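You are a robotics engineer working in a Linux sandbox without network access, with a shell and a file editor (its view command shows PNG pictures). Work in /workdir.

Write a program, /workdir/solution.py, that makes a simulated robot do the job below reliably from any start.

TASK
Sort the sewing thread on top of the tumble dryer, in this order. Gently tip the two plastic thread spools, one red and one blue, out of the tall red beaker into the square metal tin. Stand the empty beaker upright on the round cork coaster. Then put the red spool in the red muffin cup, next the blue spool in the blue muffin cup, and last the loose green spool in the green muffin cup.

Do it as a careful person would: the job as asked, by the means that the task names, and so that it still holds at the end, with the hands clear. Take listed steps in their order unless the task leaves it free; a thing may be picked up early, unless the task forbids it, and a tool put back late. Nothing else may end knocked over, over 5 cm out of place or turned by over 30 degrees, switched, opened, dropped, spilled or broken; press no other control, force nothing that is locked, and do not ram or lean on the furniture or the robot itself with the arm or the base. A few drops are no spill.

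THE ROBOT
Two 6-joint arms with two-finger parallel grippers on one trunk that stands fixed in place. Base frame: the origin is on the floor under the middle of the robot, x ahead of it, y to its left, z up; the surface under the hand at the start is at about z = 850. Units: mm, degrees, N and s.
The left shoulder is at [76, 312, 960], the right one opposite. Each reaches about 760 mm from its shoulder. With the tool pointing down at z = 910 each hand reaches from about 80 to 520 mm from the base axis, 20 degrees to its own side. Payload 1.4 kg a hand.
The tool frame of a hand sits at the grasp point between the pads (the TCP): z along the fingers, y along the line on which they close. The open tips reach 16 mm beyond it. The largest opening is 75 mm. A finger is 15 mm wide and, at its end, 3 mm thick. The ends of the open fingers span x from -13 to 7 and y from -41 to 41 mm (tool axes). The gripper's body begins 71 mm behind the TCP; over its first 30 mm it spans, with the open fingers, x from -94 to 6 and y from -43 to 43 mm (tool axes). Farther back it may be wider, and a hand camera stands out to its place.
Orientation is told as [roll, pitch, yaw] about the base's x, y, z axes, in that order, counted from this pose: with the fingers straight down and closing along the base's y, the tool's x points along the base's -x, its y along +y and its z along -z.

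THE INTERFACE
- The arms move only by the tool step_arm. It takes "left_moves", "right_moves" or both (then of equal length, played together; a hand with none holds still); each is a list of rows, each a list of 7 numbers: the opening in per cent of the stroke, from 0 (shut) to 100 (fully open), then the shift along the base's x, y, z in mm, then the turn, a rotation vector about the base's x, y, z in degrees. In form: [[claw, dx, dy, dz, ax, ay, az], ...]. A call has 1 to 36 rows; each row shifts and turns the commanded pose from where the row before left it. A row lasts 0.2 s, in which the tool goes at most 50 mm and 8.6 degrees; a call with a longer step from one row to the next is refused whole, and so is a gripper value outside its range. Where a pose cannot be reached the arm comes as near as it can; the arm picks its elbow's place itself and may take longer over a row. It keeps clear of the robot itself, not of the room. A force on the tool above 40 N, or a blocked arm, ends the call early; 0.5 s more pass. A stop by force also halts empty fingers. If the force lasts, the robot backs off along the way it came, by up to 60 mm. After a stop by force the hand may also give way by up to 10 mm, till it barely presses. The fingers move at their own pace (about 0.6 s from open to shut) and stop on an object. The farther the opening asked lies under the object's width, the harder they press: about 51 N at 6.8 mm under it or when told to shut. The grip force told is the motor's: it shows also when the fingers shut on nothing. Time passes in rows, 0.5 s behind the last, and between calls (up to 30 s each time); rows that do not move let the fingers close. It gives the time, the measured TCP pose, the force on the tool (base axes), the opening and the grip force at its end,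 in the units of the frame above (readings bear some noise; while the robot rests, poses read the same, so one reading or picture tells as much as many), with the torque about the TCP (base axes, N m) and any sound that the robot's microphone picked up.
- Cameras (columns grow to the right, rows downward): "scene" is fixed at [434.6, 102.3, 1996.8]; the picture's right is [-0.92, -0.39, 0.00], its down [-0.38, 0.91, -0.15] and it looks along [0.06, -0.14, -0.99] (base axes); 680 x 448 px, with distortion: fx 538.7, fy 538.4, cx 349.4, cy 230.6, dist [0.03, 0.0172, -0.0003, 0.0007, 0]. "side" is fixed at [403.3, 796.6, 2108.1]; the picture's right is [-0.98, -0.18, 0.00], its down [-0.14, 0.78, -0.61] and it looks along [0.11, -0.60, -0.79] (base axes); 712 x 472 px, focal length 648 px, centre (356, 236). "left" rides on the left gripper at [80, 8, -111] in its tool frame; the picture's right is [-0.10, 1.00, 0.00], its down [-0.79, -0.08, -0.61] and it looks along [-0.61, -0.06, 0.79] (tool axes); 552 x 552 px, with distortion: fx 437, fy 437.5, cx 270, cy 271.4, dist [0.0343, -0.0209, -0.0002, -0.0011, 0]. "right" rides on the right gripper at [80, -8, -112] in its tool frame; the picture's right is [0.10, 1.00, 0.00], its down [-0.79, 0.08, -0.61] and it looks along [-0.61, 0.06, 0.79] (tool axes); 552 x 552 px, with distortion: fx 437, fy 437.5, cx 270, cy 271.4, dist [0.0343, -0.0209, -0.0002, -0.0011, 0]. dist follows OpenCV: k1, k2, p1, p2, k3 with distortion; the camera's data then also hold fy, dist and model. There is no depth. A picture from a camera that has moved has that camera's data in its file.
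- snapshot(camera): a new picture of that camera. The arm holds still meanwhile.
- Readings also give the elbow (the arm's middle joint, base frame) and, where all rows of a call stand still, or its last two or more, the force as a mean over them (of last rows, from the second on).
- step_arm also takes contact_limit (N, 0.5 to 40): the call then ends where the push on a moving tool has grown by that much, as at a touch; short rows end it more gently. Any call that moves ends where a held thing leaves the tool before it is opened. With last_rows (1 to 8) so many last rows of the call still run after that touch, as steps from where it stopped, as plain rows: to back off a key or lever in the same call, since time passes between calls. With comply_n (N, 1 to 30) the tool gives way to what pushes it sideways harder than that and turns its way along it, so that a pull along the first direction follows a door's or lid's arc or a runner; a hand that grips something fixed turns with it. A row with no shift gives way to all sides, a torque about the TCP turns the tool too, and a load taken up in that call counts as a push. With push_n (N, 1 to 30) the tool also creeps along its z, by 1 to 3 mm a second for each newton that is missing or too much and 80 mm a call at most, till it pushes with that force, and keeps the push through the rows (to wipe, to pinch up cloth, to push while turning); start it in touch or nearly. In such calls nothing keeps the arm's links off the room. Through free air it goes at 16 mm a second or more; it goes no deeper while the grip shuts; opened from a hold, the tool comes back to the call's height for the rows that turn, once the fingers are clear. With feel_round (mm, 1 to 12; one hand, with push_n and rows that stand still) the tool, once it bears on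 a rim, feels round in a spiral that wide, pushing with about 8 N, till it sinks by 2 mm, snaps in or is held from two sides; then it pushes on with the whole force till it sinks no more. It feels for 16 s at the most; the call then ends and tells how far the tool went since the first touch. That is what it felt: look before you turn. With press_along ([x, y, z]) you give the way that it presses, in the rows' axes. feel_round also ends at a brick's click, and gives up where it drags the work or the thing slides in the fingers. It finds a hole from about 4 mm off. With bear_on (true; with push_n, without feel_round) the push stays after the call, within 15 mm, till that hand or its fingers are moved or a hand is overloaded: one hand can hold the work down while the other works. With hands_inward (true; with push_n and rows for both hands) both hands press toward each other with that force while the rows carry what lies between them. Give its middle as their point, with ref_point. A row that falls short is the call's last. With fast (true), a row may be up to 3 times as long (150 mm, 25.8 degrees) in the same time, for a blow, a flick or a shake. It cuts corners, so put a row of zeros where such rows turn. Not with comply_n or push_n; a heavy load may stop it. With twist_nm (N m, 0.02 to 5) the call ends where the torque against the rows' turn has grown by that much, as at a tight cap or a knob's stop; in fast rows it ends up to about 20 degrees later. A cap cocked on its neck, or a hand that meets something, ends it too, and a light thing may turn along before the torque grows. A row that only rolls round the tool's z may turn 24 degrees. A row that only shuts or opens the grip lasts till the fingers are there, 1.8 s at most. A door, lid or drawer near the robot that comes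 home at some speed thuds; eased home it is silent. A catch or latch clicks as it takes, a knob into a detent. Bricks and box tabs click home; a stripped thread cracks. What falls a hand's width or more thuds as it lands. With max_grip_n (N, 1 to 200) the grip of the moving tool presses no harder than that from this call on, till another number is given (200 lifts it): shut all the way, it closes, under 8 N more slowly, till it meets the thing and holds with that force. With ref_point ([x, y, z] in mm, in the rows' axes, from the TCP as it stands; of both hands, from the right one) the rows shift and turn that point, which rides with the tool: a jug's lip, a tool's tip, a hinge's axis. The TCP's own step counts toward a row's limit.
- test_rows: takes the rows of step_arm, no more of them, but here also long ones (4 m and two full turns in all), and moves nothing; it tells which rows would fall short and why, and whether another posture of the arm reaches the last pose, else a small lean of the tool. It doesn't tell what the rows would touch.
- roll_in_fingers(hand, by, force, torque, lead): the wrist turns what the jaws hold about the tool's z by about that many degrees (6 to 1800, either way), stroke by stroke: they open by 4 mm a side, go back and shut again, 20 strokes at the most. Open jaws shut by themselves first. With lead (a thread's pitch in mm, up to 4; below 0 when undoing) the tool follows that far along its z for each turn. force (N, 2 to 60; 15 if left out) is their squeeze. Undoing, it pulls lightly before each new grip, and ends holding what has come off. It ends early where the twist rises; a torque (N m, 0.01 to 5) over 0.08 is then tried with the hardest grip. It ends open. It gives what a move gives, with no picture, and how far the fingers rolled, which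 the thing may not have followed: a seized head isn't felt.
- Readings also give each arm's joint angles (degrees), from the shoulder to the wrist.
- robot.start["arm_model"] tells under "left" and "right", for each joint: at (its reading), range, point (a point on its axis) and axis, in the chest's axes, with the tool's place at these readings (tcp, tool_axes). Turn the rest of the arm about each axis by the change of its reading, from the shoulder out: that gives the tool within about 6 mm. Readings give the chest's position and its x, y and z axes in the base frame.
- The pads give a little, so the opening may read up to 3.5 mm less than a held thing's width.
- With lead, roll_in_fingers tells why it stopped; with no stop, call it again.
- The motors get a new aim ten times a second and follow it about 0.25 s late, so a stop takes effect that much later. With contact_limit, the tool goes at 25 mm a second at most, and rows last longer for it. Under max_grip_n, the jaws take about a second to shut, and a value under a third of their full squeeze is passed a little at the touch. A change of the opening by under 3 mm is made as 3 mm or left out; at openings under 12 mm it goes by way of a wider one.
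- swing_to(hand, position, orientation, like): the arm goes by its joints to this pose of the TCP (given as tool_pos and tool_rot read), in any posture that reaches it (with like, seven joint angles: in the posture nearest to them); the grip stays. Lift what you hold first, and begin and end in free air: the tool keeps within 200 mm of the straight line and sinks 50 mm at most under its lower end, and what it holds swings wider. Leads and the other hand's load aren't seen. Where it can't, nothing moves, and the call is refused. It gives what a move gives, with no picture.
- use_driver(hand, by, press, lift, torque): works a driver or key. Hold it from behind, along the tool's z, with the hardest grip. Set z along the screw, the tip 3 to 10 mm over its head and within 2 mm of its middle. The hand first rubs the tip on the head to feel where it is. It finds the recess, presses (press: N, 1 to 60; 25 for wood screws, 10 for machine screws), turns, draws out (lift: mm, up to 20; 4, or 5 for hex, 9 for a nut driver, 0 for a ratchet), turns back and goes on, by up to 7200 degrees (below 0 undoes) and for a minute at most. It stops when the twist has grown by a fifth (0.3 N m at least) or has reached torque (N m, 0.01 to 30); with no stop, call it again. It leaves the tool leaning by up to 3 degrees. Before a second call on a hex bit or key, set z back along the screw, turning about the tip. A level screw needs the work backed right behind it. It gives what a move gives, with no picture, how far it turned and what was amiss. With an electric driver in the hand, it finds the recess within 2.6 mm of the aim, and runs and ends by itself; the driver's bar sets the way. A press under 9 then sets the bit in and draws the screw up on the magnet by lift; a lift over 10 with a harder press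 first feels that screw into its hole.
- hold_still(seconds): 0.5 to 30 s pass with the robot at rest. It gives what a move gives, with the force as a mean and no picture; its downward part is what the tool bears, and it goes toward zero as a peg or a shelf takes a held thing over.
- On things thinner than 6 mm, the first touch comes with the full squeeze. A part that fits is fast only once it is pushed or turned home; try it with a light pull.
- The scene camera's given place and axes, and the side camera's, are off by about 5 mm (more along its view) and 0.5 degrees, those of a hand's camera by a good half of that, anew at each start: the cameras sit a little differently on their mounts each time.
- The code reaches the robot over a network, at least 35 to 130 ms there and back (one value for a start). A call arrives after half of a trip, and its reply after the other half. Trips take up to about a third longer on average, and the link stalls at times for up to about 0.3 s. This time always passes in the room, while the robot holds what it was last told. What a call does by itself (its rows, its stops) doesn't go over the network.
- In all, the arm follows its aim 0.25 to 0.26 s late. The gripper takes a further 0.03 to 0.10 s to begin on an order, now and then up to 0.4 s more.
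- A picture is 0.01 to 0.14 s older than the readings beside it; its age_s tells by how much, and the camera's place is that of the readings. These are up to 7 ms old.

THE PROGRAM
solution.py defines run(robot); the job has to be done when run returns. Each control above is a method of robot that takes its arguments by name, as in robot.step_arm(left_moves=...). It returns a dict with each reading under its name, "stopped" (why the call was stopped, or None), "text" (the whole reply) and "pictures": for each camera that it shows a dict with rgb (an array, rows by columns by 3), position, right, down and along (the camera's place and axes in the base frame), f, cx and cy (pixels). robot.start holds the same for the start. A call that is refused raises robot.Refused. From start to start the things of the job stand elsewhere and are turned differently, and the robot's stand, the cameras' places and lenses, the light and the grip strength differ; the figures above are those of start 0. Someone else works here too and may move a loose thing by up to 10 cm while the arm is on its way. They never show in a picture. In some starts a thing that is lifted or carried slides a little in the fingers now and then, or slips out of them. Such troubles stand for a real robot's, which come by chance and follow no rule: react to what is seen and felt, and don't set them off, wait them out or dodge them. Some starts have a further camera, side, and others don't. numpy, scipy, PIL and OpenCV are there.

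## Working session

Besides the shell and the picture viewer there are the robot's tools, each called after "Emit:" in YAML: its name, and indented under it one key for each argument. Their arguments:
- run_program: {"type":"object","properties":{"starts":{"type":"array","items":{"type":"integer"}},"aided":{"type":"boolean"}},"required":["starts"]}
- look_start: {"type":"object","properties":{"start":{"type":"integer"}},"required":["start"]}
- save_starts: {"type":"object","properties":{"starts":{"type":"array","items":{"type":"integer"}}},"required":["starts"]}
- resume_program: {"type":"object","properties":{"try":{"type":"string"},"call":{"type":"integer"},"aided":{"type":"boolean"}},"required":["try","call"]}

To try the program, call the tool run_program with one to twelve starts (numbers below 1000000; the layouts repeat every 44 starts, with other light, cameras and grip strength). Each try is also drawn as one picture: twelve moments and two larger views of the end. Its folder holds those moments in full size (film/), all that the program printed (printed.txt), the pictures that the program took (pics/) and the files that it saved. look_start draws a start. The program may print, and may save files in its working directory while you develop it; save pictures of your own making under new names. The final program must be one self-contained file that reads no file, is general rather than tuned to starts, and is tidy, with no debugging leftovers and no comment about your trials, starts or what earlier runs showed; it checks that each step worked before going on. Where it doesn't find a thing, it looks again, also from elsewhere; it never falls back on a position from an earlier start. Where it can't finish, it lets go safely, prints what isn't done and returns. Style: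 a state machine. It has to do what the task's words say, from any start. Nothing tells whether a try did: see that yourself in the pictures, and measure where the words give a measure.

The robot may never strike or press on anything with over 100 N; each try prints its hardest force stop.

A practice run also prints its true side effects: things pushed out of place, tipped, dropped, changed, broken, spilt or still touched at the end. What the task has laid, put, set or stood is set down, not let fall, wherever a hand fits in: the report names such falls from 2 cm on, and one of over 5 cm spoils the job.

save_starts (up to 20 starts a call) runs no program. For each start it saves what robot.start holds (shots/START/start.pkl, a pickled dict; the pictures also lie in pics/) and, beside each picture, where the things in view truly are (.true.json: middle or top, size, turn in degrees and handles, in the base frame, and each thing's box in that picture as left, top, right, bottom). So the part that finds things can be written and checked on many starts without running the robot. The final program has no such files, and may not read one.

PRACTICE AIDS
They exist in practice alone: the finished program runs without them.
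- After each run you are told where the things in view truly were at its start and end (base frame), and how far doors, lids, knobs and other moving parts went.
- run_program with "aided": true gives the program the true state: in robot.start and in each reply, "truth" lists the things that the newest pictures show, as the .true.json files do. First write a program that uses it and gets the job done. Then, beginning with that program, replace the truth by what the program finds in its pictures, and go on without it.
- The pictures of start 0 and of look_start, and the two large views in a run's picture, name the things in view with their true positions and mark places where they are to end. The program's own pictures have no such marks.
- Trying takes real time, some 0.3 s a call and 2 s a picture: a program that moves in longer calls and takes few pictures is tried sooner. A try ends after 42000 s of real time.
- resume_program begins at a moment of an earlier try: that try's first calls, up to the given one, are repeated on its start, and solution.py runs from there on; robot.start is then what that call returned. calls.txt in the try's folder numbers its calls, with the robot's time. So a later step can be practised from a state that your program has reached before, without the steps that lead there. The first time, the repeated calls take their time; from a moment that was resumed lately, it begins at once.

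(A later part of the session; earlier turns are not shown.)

Emit:
run_program:
  starts: [690846,325833,581185,307160,792992,695998,144531,199896,892631,914170,540329,578401]
  aided: false

```text
start 690846: the program ran to its end; ended at 304 s after 170 calls; force stops 0; side effects: none; picture: runs/027_start690846/film.png
truly, at the start (base frame, mm): plastic beaker middle [610.0, 214.0, 915.0], turned 61.0 degrees; square cake tin middle [473.0, -8.0, 875.0], turned -172.0 degrees; coaster middle [391.0, 180.0, 852.0], turned 82.0 degrees; thread spool middle [603.0, 203.0, 875.0], turned 56.0 degrees; silicone muffin cup middle [479.0, -190.0, 866.0], turned 0.0 degrees; thread spool middle [616.0, 226.0, 878.0], turned 56.0 degrees; silicone muffin cup middle [670.0, -161.0, 866.0], turned 150.0 degrees; thread spool middle [545.0, -265.0, 870.0], turned 132.0 degrees; silicone muffin cup middle [782.0, -207.0, 866.0], turned -50.0 degrees; tumble dryer water tank middle [418.0, 168.0, 768.0], slid to 0.0 (shut 0.0, open 200.0); tumble dryer start button middle [344.0, -275.0, 760.0], slid to -0.0 (shut 0.0, open 2.0); tumble dryer power button middle [344.0, -170.0, 760.0], slid to -0.0 (shut 0.0, open 2.0); washing machine soap drawer middle [447.0, -454.0, 770.0], slid to 0.0 (shut 0.0, open 200.0); tumble dryer program dial middle [336.0, -15.0, 776.0], turned to -0.0 degrees (shut 0.0, open 315.0); gym towel middle [590.0, -510.0, 856.0], its own corners [[802.0, -587.0, 853.0], [802.0, -580.0, 859.0], [381.0, -580.0, 859.0], [381.0, -584.0, 853.0]], 52% lying open; linen napkin middle [521.0, 521.0, 914.0], its own corners [[363.0, 344.0, 916.0], [686.0, 365.0, 915.0], [672.0, 687.0, 917.0], [349.0, 667.0, 915.0]], 100% lying open
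truly, at the end (base frame, mm): plastic beaker middle [389.0, 182.0, 920.0], turned 19.0 degrees; square cake tin middle [473.0, -8.0, 875.0], turned -172.0 degrees; coaster middle [391.0, 180.0, 852.0], turned 82.0 degrees; thread spool middle [477.0, -192.0, 875.0], turned -41.0 degrees; silicone muffin cup middle [479.0, -190.0, 866.0], turned 0.0 degrees; thread spool middle [666.0, -162.0, 878.0], turned 71.0 degrees; silicone muffin cup middle [670.0, -161.0, 866.0], turned 150.0 degrees; thread spool middle [787.0, -207.0, 875.0], turned 69.0 degrees; silicone muffin cup middle [782.0, -207.0, 866.0], turned -50.0 degrees; tumble dryer water tank middle [418.0, 168.0, 768.0], slid to 0.0 (shut 0.0, open 200.0); linen napkin middle [521.0, 521.0, 914.0], its own corners [[363.0, 344.0, 916.0], [686.0, 365.0, 915.0], [672.0, 687.0, 917.0], [349.0, 667.0, 915.0]], 100% lying open; washing machine soap drawer middle [447.0, -454.0, 770.0], slid to 0.0 (shut 0.0, open 200.0); tumble dryer program dial middle [336.0, -15.0, 776.0], turned to -0.0 degrees (shut 0.0, open 315.0); gym towel middle [590.0, -510.0, 856.0], its own corners [[802.0, -587.0, 853.0], [802.0, -580.0, 859.0], [381.0, -580.0, 859.0], [381.0, -584.0, 853.0]], 52% lying open; laundry cabinet right drawer middle [504.0, 547.0, 778.0], slid to 0.0 (shut 0.0, open 370.0)
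truly, parts that move: tumble dryer water tank slides from 0 (shut) to 200 (open) mm: 0 at the start, 0 to 0 on the way, 0 at the end; tumble dryer start button slides from 0 (shut) to 2 (open) mm: -0 at the start, -0 to -0 on the way, -0 at the end; tumble dryer power button slides from 0 (shut) to 2 (open) mm: -0 at the start, -0 to -0 on the way, -0 at the end; washing machine soap drawer slides from 0 (shut) to 200 (open) mm: 0 at the start, 0 to 0 on the way, 0 at the end; tumble dryer program dial turns from 0 (shut) to 315 (open) degrees: -0 at the start, -0 to -0 on the way, -0 at the end; laundry cabinet right drawer slides from 0 (shut) to 370 (open) mm: 0 at the start, 0 to 0 on the way, 0 at the end; iron heat dial turns from 0 (shut) to 270 (open) degrees: 0 at the start, 0 to 0 on the way, 0 at the end; tumble dryer door turns from 0 (shut) to 130 (open) degrees: 0 at the start, 0 to 0 on the way, 0 at the end
Done.

start 325833: the program ran to its end; ended at 302 s after 185 calls; force stops 0; side effects: none; picture: runs/027_start325833/film.png
truly, at the start (base frame, mm): plastic beaker middle [729.0, 293.0, 915.0], turned -154.0 degrees; square cake tin middle [721.0, 41.0, 875.0], turned 178.0 degrees; coaster middle [571.0, 229.0, 852.0], turned -104.0 degrees; thread spool middle [740.0, 298.0, 875.0], turned -160.0 degrees; silicone muffin cup middle [460.0, -101.0, 866.0], turned -170.0 degrees; silicone muffin cup middle [627.0, -140.0, 866.0], turned 0.0 degrees; thread spool middle [531.0, -239.0, 870.0], turned 12.0 degrees; silicone muffin cup middle [763.0, -232.0, 866.0], turned 171.0 degrees; tumble dryer water tank middle [418.0, 218.0, 768.0], slid to 0.0 (shut 0.0, open 200.0); tumble dryer start button middle [344.0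, -225.0, 760.0], slid to -0.0 (shut 0.0, open 2.0); washing machine soap drawer middle [447.0, -404.0, 770.0], slid to 0.0 (shut 0.0, open 200.0); tumble dryer program dial middle [336.0, 35.0, 776.0], turned to -0.0 degrees (shut 0.0, open 315.0); gym towel middle [590.0, -460.0, 856.0], its own corners [[802.0, -537.0, 853.0], [802.0, -530.0, 859.0], [381.0, -530.0, 859.0], [381.0, -534.0, 853.0]], 52% lying open; washing machine program dial middle [356.0, -585.0, 776.0], turned to -0.0 degrees (shut 0.0, open 315.0); linen napkin middle [521.0, 571.0, 914.0], its own corners [[363.0, 394.0, 916.0], [686.0, 415.0, 915.0], [672.0, 737.0, 917.0], [349.0, 717.0, 915.0]], 100% lying open; laundry pod middle [448.0, -701.0, 859.0], turned 60.0 degrees
truly, at the end (base frame, mm): plastic beaker middle [571.0, 228.0, 920.0], turned 170.0 degrees; square cake tin middle [721.0, 43.0, 875.0], turned -179.0 degrees; coaster middle [571.0, 229.0, 852.0], turned -104.0 degrees; thread spool middle [460.0, -101.0, 872.0], turned 121.0 degrees; silicone muffin cup middle [460.0, -101.0, 866.0], turned -170.0 degrees; thread spool middle [627.0, -140.0, 872.0], turned -123.0 degrees; silicone muffin cup middle [627.0, -140.0, 866.0], turned 0.0 degrees; thread spool middle [769.0, -233.0, 875.0], turned 59.0 degrees; silicone muffin cup middle [763.0, -232.0, 866.0], turned 171.0 degrees; tumble dryer water tank middle [418.0, 218.0, 768.0], slid to 0.0 (shut 0.0, open 200.0); washing machine soap drawer middle [447.0, -404.0, 770.0], slid to 0.0 (shut 0.0, open 200.0); linen napkin middle [521.0, 571.0, 914.0], its own corners [[363.0, 394.0, 916.0], [686.0, 415.0, 915.0], [672.0, 737.0, 917.0], [349.0, 717.0, 915.0]], 100% lying open; tumble dryer program dial middle [336.0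, 35.0, 776.0], turned to -0.0 degrees (shut 0.0, open 315.0); gym towel middle [590.0, -460.0, 856.0], its own corners [[802.0, -537.0, 853.0], [802.0, -530.0, 859.0], [381.0, -530.0, 859.0], [381.0, -534.0, 853.0]], 52% lying open; washing machine program dial middle [356.0, -585.0, 776.0], turned to -0.0 degrees (shut 0.0, open 315.0)
truly, parts that move: tumble dryer water tank slides from 0 (shut) to 200 (open) mm: 0 at the start, 0 to 0 on the way, 0 at the end; tumble dryer start button slides from 0 (shut) to 2 (open) mm: -0 at the start, -0 to -0 on the way, -0 at the end; washing machine soap drawer slides from 0 (shut) to 200 (open) mm: 0 at the start, 0 to 0 on the way, 0 at the end; tumble dryer program dial turns from 0 (shut) to 315 (open) degrees: -0 at the start, -0 to -0 on the way, -0 at the end; washing machine program dial turns from 0 (shut) to 315 (open) degrees: -0 at the start, -0 to -0 on the way, -0 at the end; iron heat dial turns from 0 (shut) to 270 (open) degrees: 0 at the start, 0 to 0 on the way, 0 at the end
Done.

start 581185: the program ran to its end; ended at 218 s after 134 calls; force stops 0; side effects: none; picture: runs/027_start581185/film.png
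truly, at the start (base frame, mm): plastic beaker middle [645.0, 182.0, 915.0], turned -111.0 degrees; square cake tin middle [601.0, -42.0, 875.0], turned -90.0 degrees; coaster middle [495.0, 240.0, 852.0], turned -89.0 degrees; thread spool middle [649.0, 194.0, 875.0], turned -103.0 degrees; silicone muffin cup middle [460.0, -223.0, 866.0], turned 0.0 degrees; thread spool middle [639.0, 169.0, 877.0], turned -104.0 degrees; silicone muffin cup middle [550.0, -223.0, 866.0], turned 0.0 degrees; thread spool middle [442.0, -294.0, 870.0], turned 128.0 degrees; silicone muffin cup middle [669.0, -287.0, 866.0], turned -134.0 degrees; tumble dryer start button middle [394.0, -275.0, 760.0], slid to -0.0 (shut 0.0, open 2.0); tumble dryer power button middle [394.0, -170.0, 760.0], slid to -0.0 (shut 0.0, open 2.0); washing machine soap drawer middle [497.0, -454.0, 770.0], slid to 0.0 (shut 0.0, open 200.0); tumble dryer water tank middle [468.0, 168.0, 768.0], slid to 0.0 (shut 0.0, open 200.0); tumble dryer program dial middle [386.0, -15.0, 776.0], turned to -0.0 degrees (shut 0.0, open 315.0); gym towel middle [640.0, -510.0, 856.0], its own corners [[852.0, -587.0, 853.0], [852.0, -580.0, 859.0], [431.0, -580.0, 859.0], [431.0, -584.0, 853.0]], 52% lying open; linen napkin middle [571.0, 521.0, 914.0], its own corners [[413.0, 344.0, 916.0], [736.0, 365.0, 915.0], [722.0, 687.0, 917.0], [399.0, 667.0, 915.0]], 100% lying open
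truly, at the end (base frame, mm): plastic beaker middle [496.0, 245.0, 920.0], turned -82.0 degrees; square cake tin middle [601.0, -42.0, 875.0], turned -90.0 degrees; coaster middle [495.0, 241.0, 852.0], turned -89.0 degrees; thread spool middle [460.0, -223.0, 872.0], turned 125.0 degrees; silicone muffin cup middle [460.0, -223.0, 866.0], turned 0.0 degrees; thread spool middle [550.0, -223.0, 873.0], turned 118.0 degrees; silicone muffin cup middle [550.0, -223.0, 866.0], turned 0.0 degrees; thread spool middle [660.0, -285.0, 879.0], turned 121.0 degrees; silicone muffin cup middle [669.0, -287.0, 866.0], turned -134.0 degrees; tumble dryer power button middle [394.0, -170.0, 760.0], slid to -0.0 (shut 0.0, open 2.0); tumble dryer water tank middle [468.0, 168.0, 768.0], slid to 0.0 (shut 0.0, open 200.0); washing machine soap drawer middle [497.0, -454.0, 770.0], slid to 0.0 (shut 0.0, open 200.0); linen napkin middle [571.0, 521.0, 914.0], its own corners [[413.0, 344.0, 916.0], [736.0, 365.0, 915.0], [722.0, 687.0, 917.0], [399.0, 667.0, 915.0]], 100% lying open; tumble dryer program dial middle [386.0, -15.0, 776.0], turned to -0.0 degrees (shut 0.0, open 315.0)
truly, parts that move: tumble dryer start button slides from 0 (shut) to 2 (open) mm: -0 at the start, -0 to -0 on the way, -0 at the end; tumble dryer power button slides from 0 (shut) to 2 (open) mm: -0 at the start, -0 to -0 on the way, -0 at the end; washing machine soap drawer slides from 0 (shut) to 200 (open) mm: 0 at the start, 0 to 0 on the way, 0 at the end; tumble dryer water tank slides from 0 (shut) to 200 (open) mm: 0 at the start, 0 to 0 on the way, 0 at the end; tumble dryer program dial turns from 0 (shut) to 315 (open) degrees: -0 at the start, -0 to -0 on the way, -0 at the end; washing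 machine program dial turns from 0 (shut) to 315 (open) degrees: -0 at the start, -0 to -0 on the way, -0 at the end; laundry cabinet right drawer slides from 0 (shut) to 370 (open) mm: 0 at the start, 0 to 0 on the way, 0 at the end; iron heat dial turns from 0 (shut) to 270 (open) degrees: 0 at the start, 0 to 0 on the way, 0 at the end
Setback: the left arm stopped: left hand out of reach, approached as far as the arm can
Done.

start 307160: the program ran to its end; ended at 280 s after 159 calls; force stops 0; side effects: none; picture: runs/027_start307160/film.png
truly, at the start (base frame, mm): plastic beaker middle [658.0, 234.0, 915.0], turned -83.0 degrees; square cake tin middle [613.0, 42.0, 875.0], turned -4.0 degrees; coaster middle [497.0, 254.0, 852.0], turned -57.0 degrees; thread spool middle [656.0, 247.0, 875.0], turned -75.0 degrees; silicone muffin cup middle [497.0, -140.0, 866.0], turned -67.0 degrees; thread spool middle [660.0, 220.0, 877.0], turned -76.0 degrees; silicone muffin cup middle [613.0, -140.0, 866.0], turned 0.0 degrees; thread spool middle [586.0, -235.0, 870.0], turned -102.0 degrees; silicone muffin cup middle [772.0, -197.0, 866.0], turned -111.0 degrees; tumble dryer start button middle [394.0, -225.0, 760.0], slid to -0.0 (shut 0.0, open 2.0); washing machine soap drawer middle [497.0, -404.0, 770.0], slid to 0.0 (shut 0.0, open 200.0); tumble dryer water tank middle [468.0, 218.0, 768.0], slid to 0.0 (shut 0.0, open 200.0); gym towel middle [640.0, -460.0, 856.0], its own corners [[852.0, -537.0, 853.0], [852.0, -530.0, 859.0], [431.0, -530.0, 859.0], [431.0, -534.0, 853.0]], 52% lying open; tumble dryer program dial middle [386.0, 35.0, 776.0], turned to -0.0 degrees (shut 0.0, open 315.0); washing machine program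 dial middle [406.0, -585.0, 776.0], turned to -0.0 degrees (shut 0.0, open 315.0); linen napkin middle [571.0, 571.0, 914.0], its own corners [[413.0, 394.0, 916.0], [736.0, 415.0, 915.0], [722.0, 737.0, 917.0], [399.0, 717.0, 915.0]], 100% lying open
truly, at the end (base frame, mm): plastic beaker middle [493.0, 253.0, 920.0], turned -100.0 degrees; square cake tin middle [613.0, 42.0, 875.0], turned -4.0 degrees; coaster middle [497.0, 254.0, 852.0], turned -57.0 degrees; thread spool middle [497.0, -140.0, 873.0], turned 140.0 degrees; silicone muffin cup middle [497.0, -140.0, 866.0], turned -67.0 degrees; thread spool middle [616.0, -139.0, 877.0], turned -178.0 degrees; silicone muffin cup middle [613.0, -140.0, 866.0], turned 0.0 degrees; thread spool middle [774.0, -202.0, 875.0], turned -156.0 degrees; silicone muffin cup middle [772.0, -197.0, 866.0], turned -111.0 degrees; tumble dryer start button middle [394.0, -225.0, 760.0], slid to -0.0 (shut 0.0, open 2.0); tumble dryer water tank middle [468.0, 218.0, 768.0], slid to 0.0 (shut 0.0, open 200.0); tumble dryer power button middle [394.0, -120.0, 760.0], slid to -0.0 (shut 0.0, open 2.0); washing machine soap drawer middle [497.0, -404.0, 770.0], slid to 0.0 (shut 0.0, open 200.0); tumble dryer program dial middle [386.0, 35.0, 776.0], turned to -0.0 degrees (shut 0.0, open 315.0); washing machine program dial middle [406.0, -585.0, 776.0], turned to -0.0 degrees (shut 0.0, open 315.0); linen napkin middle [571.0, 571.0, 914.0], its own corners [[413.0, 394.0, 916.0], [736.0, 415.0, 915.0], [722.0, 737.0, 917.0], [399.0, 717.0, 915.0]], 100% lying open
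truly, parts that move: tumble dryer start button slides from 0 (shut) to 2 (open) mm: -0 at the start, -0 to -0 on the way, -0 at the end; washing machine soap drawer slides from 0 (shut) to 200 (open) mm: 0 at the start, 0 to 0 on the way, 0 at the end; tumble dryer water tank slides from 0 (shut) to 200 (open) mm: 0 at the start, 0 to 0 on the way, 0 at the end; tumble dryer program dial turns from 0 (shut) to 315 (open) degrees: -0 at the start, -0 to -0 on the way, -0 at the end; washing machine program dial turns from 0 (shut) to 315 (open) degrees: -0 at the start, -0 to -0 on the way, -0 at the end; tumble dryer power button slides from 0 (shut) to 2 (open) mm: -0 at the start, -0 to -0 on the way, -0 at the end
Done.

start 792992: the program ran to its end; ended at 239 s after 143 calls; force stops 0; side effects: none; picture: runs/027_start792992/film.png
truly, at the start (base frame, mm): plastic beaker middle [753.0, 168.0, 915.0], turned -61.0 degrees; square cake tin middle [552.0, 11.0, 875.0], turned -107.0 degrees; coaster middle [603.0, 224.0, 852.0], turned -166.0 degrees; thread spool middle [747.0, 179.0, 875.0], turned -67.0 degrees; silicone muffin cup middle [607.0, -190.0, 866.0], turned 0.0 degrees; thread spool middle [760.0, 156.0, 878.0], turned -66.0 degrees; silicone muffin cup middle [697.0, -190.0, 866.0], turned 0.0 degrees; thread spool middle [544.0, -300.0, 870.0], turned 158.0 degrees; silicone muffin cup middle [820.0, -266.0, 866.0], turned -121.0 degrees; tumble dryer start button middle [444.0, -275.0, 760.0], slid to -0.0 (shut 0.0, open 2.0); tumble dryer power button middle [444.0, -170.0, 760.0], slid to -0.0 (shut 0.0, open 2.0); washing machine soap drawer middle [547.0, -454.0, 770.0], slid to 0.0 (shut 0.0, open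 200.0); tumble dryer water tank middle [518.0, 168.0, 768.0], slid to 0.0 (shut 0.0, open 200.0); tumble dryer program dial middle [436.0, -15.0, 776.0], turned to -0.0 degrees (shut 0.0, open 315.0); washing machine program dial middle [456.0, -635.0, 776.0], turned to -0.0 degrees (shut 0.0, open 315.0); gym towel middle [690.0, -510.0, 856.0], its own corners [[902.0, -587.0, 853.0], [902.0, -580.0, 859.0], [481.0, -580.0, 859.0], [481.0, -584.0, 853.0]], 52% lying open
truly, at the end (base frame, mm): plastic beaker middle [604.0, 222.0, 920.0], turned -54.0 degrees; square cake tin middle [552.0, 10.0, 875.0], turned -107.0 degrees; coaster middle [603.0, 224.0, 852.0], turned -166.0 degrees; thread spool middle [609.0, -187.0, 878.0], turned 2.0 degrees; silicone muffin cup middle [607.0, -190.0, 866.0], turned 0.0 degrees; thread spool middle [698.0, -191.0, 876.0], turned 177.0 degrees; silicone muffin cup middle [697.0, -190.0, 866.0], turned 1.0 degrees; thread spool middle [822.0, -267.0, 875.0], turned 135.0 degrees; silicone muffin cup middle [820.0, -266.0, 866.0], turned -121.0 degrees; tumble dryer start button middle [444.0, -275.0, 760.0], slid to -0.0 (shut 0.0, open 2.0); tumble dryer power button middle [444.0, -170.0, 760.0], slid to -0.0 (shut 0.0, open 2.0); tumble dryer water tank middle [518.0, 168.0, 768.0], slid to 0.0 (shut 0.0, open 200.0); washing machine soap drawer middle [547.0, -454.0, 770.0], slid to 0.0 (shut 0.0, open 200.0); tumble dryer program dial middle [436.0, -15.0, 776.0], turned to -0.0 degrees (shut 0.0, open 315.0); linen napkin middle [621.0, 521.0, 914.0], its own corners [[463.0, 344.0, 916.0], [786.0, 365.0, 915.0], [772.0, 687.0, 917.0], [449.0, 667.0, 915.0]], 100% lying open
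truly, parts that move: tumble dryer start button slides from 0 (shut) to 2 (open) mm: -0 at the start, -0 to -0 on the way, -0 at the end; tumble dryer power button slides from 0 (shut) to 2 (open) mm: -0 at the start, -0 to -0 on the way, -0 at the end; washing machine soap drawer slides from 0 (shut) to 200 (open) mm: 0 at the start, 0 to 0 on the way, 0 at the end; tumble dryer water tank slides from 0 (shut) to 200 (open) mm: 0 at the start, 0 to 0 on the way, 0 at the end; tumble dryer program dial turns from 0 (shut) to 315 (open) degrees: -0 at the start, -0 to -0 on the way, -0 at the end; washing machine program dial turns from 0 (shut) to 315 (open) degrees: -0 at the start, -0 to -0 on the way, -0 at the end; laundry cabinet right drawer slides from 0 (shut) to 370 (open) mm: 0 at the start, 0 to 0 on the way, 0 at the end; tumble dryer door turns from 0 (shut) to 130 (open) degrees: 0 at the start, 0 to 0 on the way, 0 at the end
Done.

start 695998: the program ran to its end; ended at 242 s after 150 calls; force stops 0; side effects: none; picture: runs/027_start695998/film.png
truly, at the start (base frame, mm): plastic beaker middle [729.0, 228.0, 915.0], turned -140.0 degrees; square cake tin middle [584.0, 7.0, 875.0], turned -167.0 degrees; coaster middle [497.0, 223.0, 852.0], turned 48.0 degrees; thread spool middle [739.0, 237.0, 875.0], turned -146.0 degrees; silicone muffin cup middle [511.0, -174.0, 866.0], turned 5.0 degrees; thread spool middle [719.0, 220.0, 878.0], turned -145.0 degrees; silicone muffin cup middle [629.0, -190.0, 866.0], turned 0.0 degrees; thread spool middle [498.0, -308.0, 870.0], turned 91.0 degrees; silicone muffin cup middle [797.0, -273.0, 866.0], turned 140.0 degrees; tumble dryer start button middle [394.0, -275.0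, 760.0], slid to -0.0 (shut 0.0, open 2.0); tumble dryer power button middle [394.0, -170.0, 760.0], slid to -0.0 (shut 0.0, open 2.0); washing machine soap drawer middle [497.0, -454.0, 770.0], slid to 0.0 (shut 0.0, open 200.0); tumble dryer water tank middle [468.0, 168.0, 768.0], slid to 0.0 (shut 0.0, open 200.0); tumble dryer program dial middle [386.0, -15.0, 776.0], turned to -0.0 degrees (shut 0.0, open 315.0); gym towel middle [640.0, -510.0, 856.0], its own corners [[852.0, -587.0, 853.0], [852.0, -580.0, 859.0], [431.0, -580.0, 859.0], [431.0, -584.0, 853.0]], 52% lying open; linen napkin middle [571.0, 521.0, 914.0], its own corners [[413.0, 344.0, 916.0], [736.0, 365.0, 915.0], [722.0, 687.0, 917.0], [399.0, 667.0, 915.0]], 100% lying open
truly, at the end (base frame, mm): plastic beaker middle [493.0, 223.0, 920.0], turned -153.0 degrees; square cake tin middle [584.0, 7.0, 875.0], turned -167.0 degrees; coaster middle [497.0, 223.0, 852.0], turned 48.0 degrees; thread spool middle [512.0, -173.0, 872.0], turned -42.0 degrees; silicone muffin cup middle [511.0, -174.0, 866.0], turned 5.0 degrees; thread spool middle [629.0, -190.0, 872.0], turned 122.0 degrees; silicone muffin cup middle [629.0, -190.0, 866.0], turned 0.0 degrees; thread spool middle [803.0, -275.0, 875.0], turned 35.0 degrees; silicone muffin cup middle [797.0, -273.0, 866.0], turned 140.0 degrees; tumble dryer start button middle [394.0, -275.0, 760.0], slid to -0.0 (shut 0.0, open 2.0); tumble dryer power button middle [394.0, -170.0, 760.0], slid to -0.0 (shut 0.0, open 2.0); tumble dryer water tank middle [468.0, 168.0, 768.0], slid to 0.0 (shut 0.0, open 200.0); washing machine soap drawer middle [497.0, -454.0, 770.0], slid to 0.0 (shut 0.0, open 200.0); linen napkin middle [571.0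, 521.0, 914.0], its own corners [[413.0, 344.0, 916.0], [736.0, 365.0, 915.0], [722.0, 687.0, 917.0], [399.0, 667.0, 915.0]], 100% lying open; tumble dryer program dial middle [386.0, -15.0, 776.0], turned to -0.0 degrees (shut 0.0, open 315.0); washing machine program dial middle [406.0, -635.0, 776.0], turned to -0.0 degrees (shut 0.0, open 315.0)
truly, parts that move: tumble dryer start button slides from 0 (shut) to 2 (open) mm: -0 at the start, -0 to -0 on the way, -0 at the end; tumble dryer power button slides from 0 (shut) to 2 (open) mm: -0 at the start, -0 to -0 on the way, -0 at the end; washing machine soap drawer slides from 0 (shut) to 200 (open) mm: 0 at the start, 0 to 0 on the way, 0 at the end; tumble dryer water tank slides from 0 (shut) to 200 (open) mm: 0 at the start, 0 to 0 on the way, 0 at the end; tumble dryer program dial turns from 0 (shut) to 315 (open) degrees: -0 at the start, -0 to -0 on the way, -0 at the end; washing machine program dial turns from 0 (shut) to 315 (open) degrees: -0 at the start, -0 to -0 on the way, -0 at the end; laundry cabinet right drawer slides from 0 (shut) to 370 (open) mm: 0 at the start, 0 to 0 on the way, 0 at the end; iron heat dial turns from 0 (shut) to 270 (open) degrees: 0 at the start, 0 to 0 on the way, 0 at the end
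Done.

start 144531: the program ran to its end; ended at 395 s after 209 calls; force stops 0; side effects: none; picture: runs/027_start144531/film.png
truly, at the start (base frame, mm): plastic beaker middle [709.0, 290.0, 915.0], turned -30.0 degrees; square cake tin middle [700.0, 39.0, 875.0], turned -108.0 degrees; coaster middle [454.0, 187.0, 852.0], turned 9.0 degrees; silicone muffin cup middle [542.0, -140.0, 866.0], turned 0.0 degrees; thread spool middle [721.0, 283.0, 877.0], turned -23.0 degrees; silicone muffin cup middle [632.0, -140.0, 866.0], turned 0.0 degrees; thread spool middle [470.0, -187.0, 870.0], turned 58.0 degrees; silicone muffin cup middle [768.0, -211.0, 866.0], turned 155.0 degrees; tumble dryer start button middle [394.0, -225.0, 760.0], slid to -0.0 (shut 0.0, open 2.0); washing machine soap drawer middle [497.0, -404.0, 770.0], slid to 0.0 (shut 0.0, open 200.0); tumble dryer water tank middle [468.0, 218.0, 768.0], slid to 0.0 (shut 0.0, open 200.0); gym towel middle [640.0, -460.0, 856.0], its own corners [[852.0, -537.0, 853.0], [852.0, -530.0, 859.0], [431.0, -530.0, 859.0], [431.0, -534.0, 853.0]], 52% lying open; tumble dryer program dial middle [386.0, 35.0, 776.0], turned to -0.0 degrees (shut 0.0, open 315.0); washing machine program dial middle [406.0, -585.0, 776.0], turned to -0.0 degrees (shut 0.0, open 315.0); linen napkin middle [571.0, 571.0, 914.0], its own corners [[413.0, 394.0, 916.0], [736.0, 415.0, 915.0], [722.0, 737.0, 917.0], [399.0, 717.0, 915.0]], 100% lying open; laundry cabinet right drawer middle [554.0, 597.0, 778.0], slid to 0.0 (shut 0.0, open 370.0)
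truly, at the end (base frame, mm): plastic beaker middle [455.0, 186.0, 920.0], turned -69.0 degrees; square cake tin middle [699.0, 45.0, 875.0], turned -109.0 degrees; coaster middle [454.0, 187.0, 852.0], turned 10.0 degrees; thread spool middle [540.0, -140.0, 875.0], turned 75.0 degrees; silicone muffin cup middle [542.0, -140.0, 866.0], turned 0.0 degrees; thread spool middle [633.0, -140.0, 872.0], turned 87.0 degrees; silicone muffin cup middle [632.0, -140.0, 866.0], turned 0.0 degrees; thread spool middle [772.0, -210.0, 875.0], turned -15.0 degrees; silicone muffin cup middle [768.0, -211.0, 866.0], turned 155.0 degrees; tumble dryer start button middle [394.0, -225.0, 760.0], slid to -0.0 (shut 0.0, open 2.0); tumble dryer water tank middle [468.0, 218.0, 768.0], slid to 0.0 (shut 0.0, open 200.0); tumble dryer power button middle [394.0, -120.0, 760.0], slid to -0.0 (shut 0.0, open 2.0); washing machine soap drawer middle [497.0, -404.0, 770.0], slid to 0.0 (shut 0.0, open 200.0); tumble dryer program dial middle [386.0, 35.0, 776.0], turned to -0.0 degrees (shut 0.0, open 315.0); washing machine program dial middle [406.0, -585.0, 776.0], turned to -0.0 degrees (shut 0.0, open 315.0); linen napkin middle [571.0, 571.0, 914.0], its own corners [[413.0, 394.0, 916.0], [736.0, 415.0, 915.0], [722.0, 737.0, 917.0], [399.0, 717.0, 915.0]], 100% lying open
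truly, parts that move: tumble dryer start button slides from 0 (shut) to 2 (open) mm: -0 at the start, -0 to -0 on the way, -0 at the end; washing machine soap drawer slides from 0 (shut) to 200 (open) mm: 0 at the start, 0 to 0 on the way, 0 at the end; tumble dryer water tank slides from 0 (shut) to 200 (open) mm: 0 at the start, 0 to 0 on the way, 0 at the end; tumble dryer program dial turns from 0 (shut) to 315 (open) degrees: -0 at the start, -0 to -0 on the way, -0 at the end; washing machine program dial turns from 0 (shut) to 315 (open) degrees: -0 at the start, -0 to -0 on the way, -0 at the end; laundry cabinet right drawer slides from 0 (shut) to 370 (open) mm: 0 at the start, 0 to 0 on the way, 0 at the end; tumble dryer power button slides from 0 (shut) to 2 (open) mm: -0 at the start, -0 to -0 on the way, -0 at the end; iron heat dial turns from 0 (shut) to 270 (open) degrees: 0 at the start, 0 to 0 on the way, 0 at the end
Setback: the fingers missed the red spool
Done.

start 199896: the program ran to its end; ended at 221 s after 138 calls; force stops 0; side effects: none; picture: runs/027_start199896/film.png
truly, at the start (base frame, mm): plastic beaker middle [590.0, 227.0, 915.0], turned -71.0 degrees; square cake tin middle [587.0, -51.0, 875.0], turned -104.0 degrees; coaster middle [453.0, 163.0, 852.0], turned -122.0 degrees; thread spool middle [586.0, 239.0, 875.0], turned -63.0 degrees; silicone muffin cup middle [460.0, -222.0, 866.0], turned 0.0 degrees; thread spool middle [595.0, 213.0, 877.0], turned -64.0 degrees; silicone muffin cup middle [550.0, -222.0, 866.0], turned 0.0 degrees; thread spool middle [414.0, -301.0, 870.0], turned 35.0 degrees; silicone muffin cup middle [754.0, -285.0, 866.0], turned -53.0 degrees; tumble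 dryer start button middle [394.0, -275.0, 760.0], slid to -0.0 (shut 0.0, open 2.0); tumble dryer power button middle [394.0, -170.0, 760.0], slid to -0.0 (shut 0.0, open 2.0); washing machine soap drawer middle [497.0, -454.0, 770.0], slid to 0.0 (shut 0.0, open 200.0); tumble dryer water tank middle [468.0, 168.0, 768.0], slid to 0.0 (shut 0.0, open 200.0); tumble dryer program dial middle [386.0, -15.0, 776.0], turned to -0.0 degrees (shut 0.0, open 315.0); gym towel middle [640.0, -510.0, 856.0], its own corners [[852.0, -587.0, 853.0], [852.0, -580.0, 859.0], [431.0, -580.0, 859.0], [431.0, -584.0, 853.0]], 52% lying open; linen napkin middle [571.0, 521.0, 914.0], its own corners [[413.0, 344.0, 916.0], [736.0, 365.0, 915.0], [722.0, 687.0, 917.0], [399.0, 667.0, 915.0]], 100% lying open
truly, at the end (base frame, mm): plastic beaker middle [454.0, 165.0, 920.0], turned -102.0 degrees; square cake tin middle [587.0, -51.0, 875.0], turned -104.0 degrees; coaster middle [453.0, 163.0, 852.0], turned -122.0 degrees; thread spool middle [460.0, -222.0, 872.0], turned 133.0 degrees; silicone muffin cup middle [460.0, -222.0, 866.0], turned 0.0 degrees; thread spool middle [549.0, -223.0, 875.0], turned 77.0 degrees; silicone muffin cup middle [550.0, -222.0, 866.0], turned 0.0 degrees; thread spool middle [753.0, -285.0, 875.0], turned -11.0 degrees; silicone muffin cup middle [754.0, -285.0, 866.0], turned -53.0 degrees; tumble dryer power button middle [394.0, -170.0, 760.0], slid to -0.0 (shut 0.0, open 2.0); tumble dryer water tank middle [468.0, 168.0, 768.0], slid to 0.0 (shut 0.0, open 200.0); washing machine soap drawer middle [497.0, -454.0, 770.0], slid to 0.0 (shut 0.0, open 200.0); linen napkin middle [571.0, 521.0, 914.0], its own corners [[413.0, 344.0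, 916.0], [736.0, 365.0, 915.0], [722.0, 687.0, 917.0], [399.0, 667.0, 915.0]], 100% lying open; tumble dryer program dial middle [386.0, -15.0, 776.0], turned to -0.0 degrees (shut 0.0, open 315.0); washing machine program dial middle [406.0, -635.0, 776.0], turned to -0.0 degrees (shut 0.0, open 315.0)
truly, parts that move: tumble dryer start button slides from 0 (shut) to 2 (open) mm: -0 at the start, -0 to -0 on the way, -0 at the end; tumble dryer power button slides from 0 (shut) to 2 (open) mm: -0 at the start, -0 to -0 on the way, -0 at the end; washing machine soap drawer slides from 0 (shut) to 200 (open) mm: 0 at the start, 0 to 0 on the way, 0 at the end; tumble dryer water tank slides from 0 (shut) to 200 (open) mm: 0 at the start, 0 to 0 on the way, 0 at the end; tumble dryer program dial turns from 0 (shut) to 315 (open) degrees: -0 at the start, -0 to -0 on the way, -0 at the end; washing machine program dial turns from 0 (shut) to 315 (open) degrees: -0 at the start, -0 to -0 on the way, -0 at the end; iron heat dial turns from 0 (shut) to 270 (open) degrees: 0 at the start, 0 to 0 on the way, 0 at the end
Done.

start 892631: the program ran to its end; ended at 207 s after 131 calls; force stops 0; side effects: none; picture: runs/027_start892631/film.png
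truly, at the start (base frame, mm): plastic beaker middle [618.0, 192.0, 915.0], turned -71.0 degrees; square cake tin middle [540.0, 7.0, 875.0], turned 0.0 degrees; coaster middle [470.0, 197.0, 852.0], turned 0.0 degrees; thread spool middle [614.0, 204.0, 875.0], turned -77.0 degrees; silicone muffin cup middle [448.0, -147.0, 866.0], turned 10.0 degrees; thread spool middle [623.0, 179.0, 878.0], turned -76.0 degrees; silicone muffin cup middle [578.0, -154.0, 866.0], turned -23.0 degrees; thread spool middle [485.0, -228.0, 870.0], turned -75.0 degrees; silicone muffin cup middle [647.0, -311.0, 866.0], turned 165.0 degrees; tumble dryer start button middle [394.0, -325.0, 760.0], slid to -0.0 (shut 0.0, open 2.0); tumble dryer power button middle [394.0, -220.0, 760.0], slid to -0.0 (shut 0.0, open 2.0); washing machine soap drawer middle [497.0, -504.0, 770.0], slid to 0.0 (shut 0.0, open 200.0); tumble dryer program dial middle [386.0, -65.0, 776.0], turned to -0.0 degrees (shut 0.0, open 315.0); tumble dryer water tank middle [468.0, 118.0, 768.0], slid to 0.0 (shut 0.0, open 200.0); linen napkin middle [571.0, 471.0, 914.0], its own corners [[413.0, 294.0, 916.0], [736.0, 315.0, 915.0], [722.0, 637.0, 917.0], [399.0, 617.0, 915.0]], 100% lying open; laundry cabinet right drawer middle [554.0, 497.0, 778.0], slid to 0.0 (shut 0.0, open 370.0)
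truly, at the end (base frame, mm): plastic beaker middle [464.0, 198.0, 920.0], turned -76.0 degrees; square cake tin middle [540.0, 7.0, 875.0], turned 0.0 degrees; coaster middle [470.0, 197.0, 852.0], turned 0.0 degrees; thread spool middle [448.0, -147.0, 872.0], turned 129.0 degrees; silicone muffin cup middle [448.0, -147.0, 866.0], turned 10.0 degrees; thread spool middle [578.0, -154.0, 872.0], turned 134.0 degrees; silicone muffin cup middle [578.0, -154.0, 866.0], turned -22.0 degrees; thread spool middle [653.0, -311.0, 875.0], turned -101.0 degrees; silicone muffin cup middle [647.0, -311.0, 866.0], turned 165.0 degrees; linen napkin middle [571.0, 471.0, 914.0], its own corners [[413.0, 294.0, 916.0], [736.0, 315.0, 915.0], [722.0, 637.0, 917.0], [399.0, 617.0, 915.0]], 100% lying open; tumble dryer program dial middle [386.0, -65.0, 776.0], turned to -0.0 degrees (shut 0.0, open 315.0); tumble dryer water tank middle [468.0, 118.0, 768.0], slid to 0.0 (shut 0.0, open 200.0); washing machine soap drawer middle [497.0, -504.0, 770.0], slid to 0.0 (shut 0.0, open 200.0); laundry cabinet right drawer middle [554.0, 497.0, 778.0], slid to 0.0 (shut 0.0, open 370.0)
truly, parts that move: tumble dryer start button slides from 0 (shut) to 2 (open) mm: -0 at the start, -0 to -0 on the way, -0 at the end; tumble dryer power button slides from 0 (shut) to 2 (open) mm: -0 at the start, -0 to -0 on the way, -0 at the end; washing machine soap drawer slides from 0 (shut) to 200 (open) mm: 0 at the start, 0 to 0 on the way, 0 at the end; tumble dryer program dial turns from 0 (shut) to 315 (open) degrees: -0 at the start, -0 to -0 on the way, -0 at the end; tumble dryer water tank slides from 0 (shut) to 200 (open) mm: 0 at the start, 0 to 0 on the way, 0 at the end; laundry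 cabinet right drawer slides from 0 (shut) to 370 (open) mm: 0 at the start, 0 to 0 on the way, 0 at the end; iron heat dial turns from 0 (shut) to 270 (open) degrees: 0 at the start, 0 to 0 on the way, 0 at the end; tumble dryer door turns from 0 (shut) to 130 (open) degrees: 0 at the start, 0 to 0 on the way, 0 at the end
Done.

start 914170: the program ran to its end; ended at 277 s after 169 calls; force stops 0; side effects: none; picture: runs/027_start914170/film.png
truly, at the start (base frame, mm): plastic beaker middle [738.0, 285.0, 915.0], turned -117.0 degrees; square cake tin middle [779.0, 76.0, 875.0], turned 24.0 degrees; coaster middle [539.0, 273.0, 852.0], turned -86.0 degrees; thread spool middle [744.0, 296.0, 875.0], turned -122.0 degrees; silicone muffin cup middle [598.0, -154.0, 866.0], turned -12.0 degrees; thread spool middle [732.0, 273.0, 878.0], turned -122.0 degrees; silicone muffin cup middle [704.0, -140.0, 866.0], turned 0.0 degrees; thread spool middle [527.0, -194.0, 870.0], turned -173.0 degrees; silicone muffin cup middle [809.0, -195.0, 866.0], turned -154.0 degrees; tumble dryer start button middle [444.0, -225.0, 760.0], slid to -0.0 (shut 0.0, open 2.0); washing machine soap drawer middle [547.0, -404.0, 770.0], slid to 0.0 (shut 0.0, open 200.0); tumble dryer power button middle [444.0, -120.0, 760.0], slid to -0.0 (shut 0.0, open 2.0); tumble dryer water tank middle [518.0, 218.0, 768.0], slid to 0.0 (shut 0.0, open 200.0); tumble dryer program dial middle [436.0, 35.0, 776.0], turned to -0.0 degrees (shut 0.0, open 315.0); gym towel middle [690.0, -460.0, 856.0], its own corners [[902.0, -537.0, 853.0], [902.0, -530.0, 859.0], [481.0, -530.0, 859.0], [481.0, -534.0, 853.0]], 52% lying open; linen napkin middle [621.0, 571.0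, 914.0], its own corners [[463.0, 394.0, 916.0], [786.0, 415.0, 915.0], [772.0, 737.0, 917.0], [449.0, 717.0, 915.0]], 100% lying open
truly, at the end (base frame, mm): plastic beaker middle [537.0, 273.0, 920.0], turned -138.0 degrees; square cake tin middle [775.0, 72.0, 875.0], turned 24.0 degrees; coaster middle [539.0, 273.0, 852.0], turned -86.0 degrees; thread spool middle [594.0, -155.0, 875.0], turned -141.0 degrees; silicone muffin cup middle [598.0, -154.0, 866.0], turned -12.0 degrees; thread spool middle [710.0, -140.0, 875.0], turned -176.0 degrees; silicone muffin cup middle [704.0, -140.0, 866.0], turned 0.0 degrees; thread spool middle [802.0, -202.0, 879.0], turned 168.0 degrees; silicone muffin cup middle [809.0, -195.0, 866.0], turned -153.0 degrees; tumble dryer start button middle [444.0, -225.0, 760.0], slid to -0.0 (shut 0.0, open 2.0); tumble dryer water tank middle [518.0, 218.0, 768.0], slid to 0.0 (shut 0.0, open 200.0); tumble dryer power button middle [444.0, -120.0, 760.0], slid to -0.0 (shut 0.0, open 2.0); washing machine soap drawer middle [547.0, -404.0, 770.0], slid to 0.0 (shut 0.0, open 200.0); tumble dryer program dial middle [436.0, 35.0, 776.0], turned to -0.0 degrees (shut 0.0, open 315.0); washing machine program dial middle [456.0, -585.0, 776.0], turned to -0.0 degrees (shut 0.0, open 315.0)
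truly, parts that move: tumble dryer start button slides from 0 (shut) to 2 (open) mm: -0 at the start, -0 to -0 on the way, -0 at the end; washing machine soap drawer slides from 0 (shut) to 200 (open) mm: 0 at the start, 0 to 0 on the way, 0 at the end; tumble dryer power button slides from 0 (shut) to 2 (open) mm: -0 at the start, -0 to -0 on the way, -0 at the end; tumble dryer water tank slides from 0 (shut) to 200 (open) mm: 0 at the start, 0 to 0 on the way, 0 at the end; tumble dryer program dial turns from 0 (shut) to 315 (open) degrees: -0 at the start, -0 to -0 on the way, -0 at the end; washing machine program dial turns from 0 (shut) to 315 (open) degrees: -0 at the start, -0 to -0 on the way, -0 at the end; laundry cabinet right drawer slides from 0 (shut) to 370 (open) mm: 0 at the start, 0 to 0 on the way, 0 at the end; iron heat dial turns from 0 (shut) to 270 (open) degrees: 0 at the start, 0 to 0 on the way, 0 at the end
Done.

start 540329: the program ran to its end; ended at 212 s after 134 calls; force stops 0; side effects: none; picture: runs/027_start540329/film.png
truly, at the start (base frame, mm): plastic beaker middle [693.0, 176.0, 915.0], turned 67.0 degrees; square cake tin middle [536.0, -74.0, 875.0], turned -180.0 degrees; coaster middle [474.0, 176.0, 852.0], turned 80.0 degrees; thread spool middle [688.0, 164.0, 875.0], turned 61.0 degrees; silicone muffin cup middle [478.0, -229.0, 866.0], turned -175.0 degrees; thread spool middle [699.0, 189.0, 878.0], turned 62.0 degrees; silicone muffin cup middle [643.0, -247.0, 866.0], turned 74.0 degrees; thread spool middle [515.0, -314.0, 870.0], turned 60.0 degrees; silicone muffin cup middle [751.0, -310.0, 866.0], turned 81.0 degrees; tumble dryer start button middle [394.0, -325.0,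 760.0], slid to -0.0 (shut 0.0, open 2.0); tumble dryer power button middle [394.0, -220.0, 760.0], slid to -0.0 (shut 0.0, open 2.0); washing machine soap drawer middle [497.0, -504.0, 770.0], slid to 0.0 (shut 0.0, open 200.0); tumble dryer program dial middle [386.0, -65.0, 776.0], turned to -0.0 degrees (shut 0.0, open 315.0); tumble dryer water tank middle [468.0, 118.0, 768.0], slid to 0.0 (shut 0.0, open 200.0); linen napkin middle [571.0, 471.0, 914.0], its own corners [[413.0, 294.0, 916.0], [736.0, 315.0, 915.0], [722.0, 637.0, 917.0], [399.0, 617.0, 915.0]], 100% lying open; laundry cabinet right drawer middle [554.0, 497.0, 778.0], slid to 0.0 (shut 0.0, open 370.0)
truly, at the end (base frame, mm): plastic beaker middle [474.0, 177.0, 920.0], turned 58.0 degrees; square cake tin middle [536.0, -74.0, 875.0], turned -180.0 degrees; coaster middle [474.0, 176.0, 852.0], turned 80.0 degrees; thread spool middle [478.0, -229.0, 873.0], turned 112.0 degrees; silicone muffin cup middle [478.0, -229.0, 866.0], turned -175.0 degrees; thread spool middle [645.0, -246.0, 877.0], turned 112.0 degrees; silicone muffin cup middle [643.0, -247.0, 866.0], turned 74.0 degrees; thread spool middle [752.0, -308.0, 875.0], turned 2.0 degrees; silicone muffin cup middle [751.0, -310.0, 866.0], turned 81.0 degrees; tumble dryer power button middle [394.0, -220.0, 760.0], slid to -0.0 (shut 0.0, open 2.0); linen napkin middle [571.0, 471.0, 914.0], its own corners [[413.0, 294.0, 916.0], [736.0, 315.0, 915.0], [722.0, 637.0, 917.0], [399.0, 617.0, 915.0]], 100% lying open; tumble dryer program dial middle [386.0, -65.0, 776.0], turned to -0.0 degrees (shut 0.0, open 315.0); tumble dryer water tank middle [468.0, 118.0, 768.0], slid to 0.0 (shut 0.0, open 200.0); washing machine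 soap drawer middle [497.0, -504.0, 770.0], slid to 0.0 (shut 0.0, open 200.0); laundry cabinet right drawer middle [554.0, 497.0, 778.0], slid to 0.0 (shut 0.0, open 370.0)
truly, parts that move: tumble dryer start button slides from 0 (shut) to 2 (open) mm: -0 at the start, -0 to -0 on the way, -0 at the end; tumble dryer power button slides from 0 (shut) to 2 (open) mm: -0 at the start, -0 to -0 on the way, -0 at the end; washing machine soap drawer slides from 0 (shut) to 200 (open) mm: 0 at the start, 0 to 0 on the way, 0 at the end; tumble dryer program dial turns from 0 (shut) to 315 (open) degrees: -0 at the start, -0 to -0 on the way, -0 at the end; tumble dryer water tank slides from 0 (shut) to 200 (open) mm: 0 at the start, 0 to 0 on the way, 0 at the end; laundry cabinet right drawer slides from 0 (shut) to 370 (open) mm: 0 at the start, 0 to 0 on the way, 0 at the end; iron heat dial turns from 0 (shut) to 270 (open) degrees: 0 at the start, 0 to 0 on the way, 0 at the end; tumble dryer door turns from 0 (shut) to 130 (open) degrees: 0 at the start, 0 to 0 on the way, 0 at the end
Done.

start 578401: the program ran to its end; ended at 209 s after 130 calls; force stops 0; side effects: none; picture: runs/027_start578401/film.png
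truly, at the start (base frame, mm): plastic beaker middle [677.0, 228.0, 915.0], turned 3.0 degrees; square cake tin middle [548.0, 5.0, 875.0], turned 17.0 degrees; coaster middle [523.0, 209.0, 852.0], turned -78.0 degrees; thread spool middle [664.0, 227.0, 875.0], turned 11.0 degrees; silicone muffin cup middle [551.0, -190.0, 866.0], turned 0.0 degrees; thread spool middle [691.0, 229.0, 877.0], turned 10.0 degrees; silicone muffin cup middle [641.0, -190.0, 866.0], turned 0.0 degrees; thread spool middle [468.0, -187.0, 870.0], turned -110.0 degrees; silicone muffin cup middle [810.0, -228.0, 866.0], turned -43.0 degrees; tumble dryer start button middle [444.0, -275.0, 760.0], slid to -0.0 (shut 0.0, open 2.0); tumble dryer power button middle [444.0, -170.0, 760.0], slid to -0.0 (shut 0.0, open 2.0); washing machine soap drawer middle [547.0, -454.0, 770.0], slid to 0.0 (shut 0.0, open 200.0); tumble dryer water tank middle [518.0, 168.0, 768.0], slid to 0.0 (shut 0.0, open 200.0); tumble dryer program dial middle [436.0, -15.0, 776.0], turned to -0.0 degrees (shut 0.0, open 315.0); washing machine program dial middle [456.0, -635.0, 776.0], turned to -0.0 degrees (shut 0.0, open 315.0); gym towel middle [690.0, -510.0, 856.0], its own corners [[902.0, -587.0, 853.0], [902.0, -580.0, 859.0], [481.0, -580.0, 859.0], [481.0, -584.0, 853.0]], 52% lying open
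truly, at the end (base frame, mm): plastic beaker middle [519.0, 210.0, 920.0], turned -19.0 degrees; square cake tin middle [548.0, 5.0, 875.0], turned 17.0 degrees; coaster middle [523.0, 209.0, 852.0], turned -78.0 degrees; thread spool middle [550.0, -192.0, 875.0], turned -114.0 degrees; silicone muffin cup middle [551.0, -190.0, 866.0], turned 0.0 degrees; thread spool middle [643.0, -189.0, 877.0], turned 123.0 degrees; silicone muffin cup middle [641.0, -190.0, 866.0], turned 0.0 degrees; thread spool middle [811.0, -236.0, 879.0], turned -131.0 degrees; silicone muffin cup middle [810.0, -228.0, 866.0], turned -42.0 degrees; tumble dryer start button middle [444.0, -275.0, 760.0], slid to -0.0 (shut 0.0, open 2.0); tumble dryer power button middle [444.0, -170.0, 760.0], slid to -0.0 (shut 0.0, open 2.0); tumble dryer water tank middle [518.0, 168.0, 768.0], slid to 0.0 (shut 0.0, open 200.0); washing machine soap drawer middle [547.0, -454.0, 770.0], slid to 0.0 (shut 0.0, open 200.0); tumble dryer program dial middle [436.0, -15.0, 776.0], turned to -0.0 degrees (shut 0.0, open 315.0); linen napkin middle [621.0, 521.0, 914.0], its own corners [[463.0, 344.0, 916.0], [786.0, 365.0, 915.0], [772.0, 687.0, 917.0], [449.0, 667.0, 915.0]], 100% lying open
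truly, parts that move: tumble dryer start button slides from 0 (shut) to 2 (open) mm: -0 at the start, -0 to -0 on the way, -0 at the end; tumble dryer power button slides from 0 (shut) to 2 (open) mm: -0 at the start, -0 to -0 on the way, -0 at the end; washing machine soap drawer slides from 0 (shut) to 200 (open) mm: 0 at the start, 0 to 0 on the way, 0 at the end; tumble dryer water tank slides from 0 (shut) to 200 (open) mm: 0 at the start, 0 to 0 on the way, 0 at the end; tumble dryer program dial turns from 0 (shut) to 315 (open) degrees: -0 at the start, -0 to -0 on the way, -0 at the end; washing machine program dial turns from 0 (shut) to 315 (open) degrees: -0 at the start, -0 to -0 on the way, -0 at the end; laundry cabinet right drawer slides from 0 (shut) to 370 (open) mm: 0 at the start, 0 to 0 on the way, 0 at the end; tumble dryer door turns from 0 (shut) to 130 (open) degrees: 0 at the start, 0 to 0 on the way, 0 at the end
Done.
```

```bash
cd /workdir/runs; ls 027_start581185; ls 027_start581185/film; ls 027_start581185/pics | grep png | tail -12 | tr '\n' ' '; echo; grep -n -i "reach" 027_start581185/calls.txt | head -5 | cut -c1-300; head -5 027_start581185/calls.txt | cut -c1-200; for d in 025_* 027_*; do echo $d $(cat $d/printed.txt | tr '\n' '|' | cut -c1-150); done
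```

```text
calls.txt
film
film.png
pics
printed.txt
solution.py
00_0s.png
01_15s.png
02_37s.png
03_58s.png
04_64s.png
05_86s.png
06_109s.png
07_127s.png
08_153s.png
09_180s.png
10_214s.png
11_218s.png
128_scene.png 129_side.png 131_right.png 133_right.png 141_right.png 143_right.png 153_right.png 154_scene.png 155_side.png 157_scene.png 158_side.png 159_left.png 
1 2.8 s step_arm
2 5.0 s step_arm
3 7.3 s step_arm
4 9.6 s step_arm
5 9.7 s snapshot
025_start193542 Setback: something is in the way of the grip on the red spool|Done.|
025_start258226 Setback: the fingers missed the green spool|Done.|
025_start503147 Done.|
025_start583238 Done.|
025_start735136 Done.|
025_start826132 Done.|
025_start845197 Done.|
025_start966007 Done.|
027_start144531 Setback: the fingers missed the red spool|Done.|
027_start199896 Done.|
027_start307160 Done.|
027_start325833 Done.|
027_start540329 Done.|
027_start578401 Done.|
027_start581185 Setback: the left arm stopped: left hand out of reach, approached as far as the arm can|Done.|
027_start690846 Done.|
027_start695998 Done.|
027_start792992 Done.|
027_start892631 Done.|
027_start914170 Done.|
```

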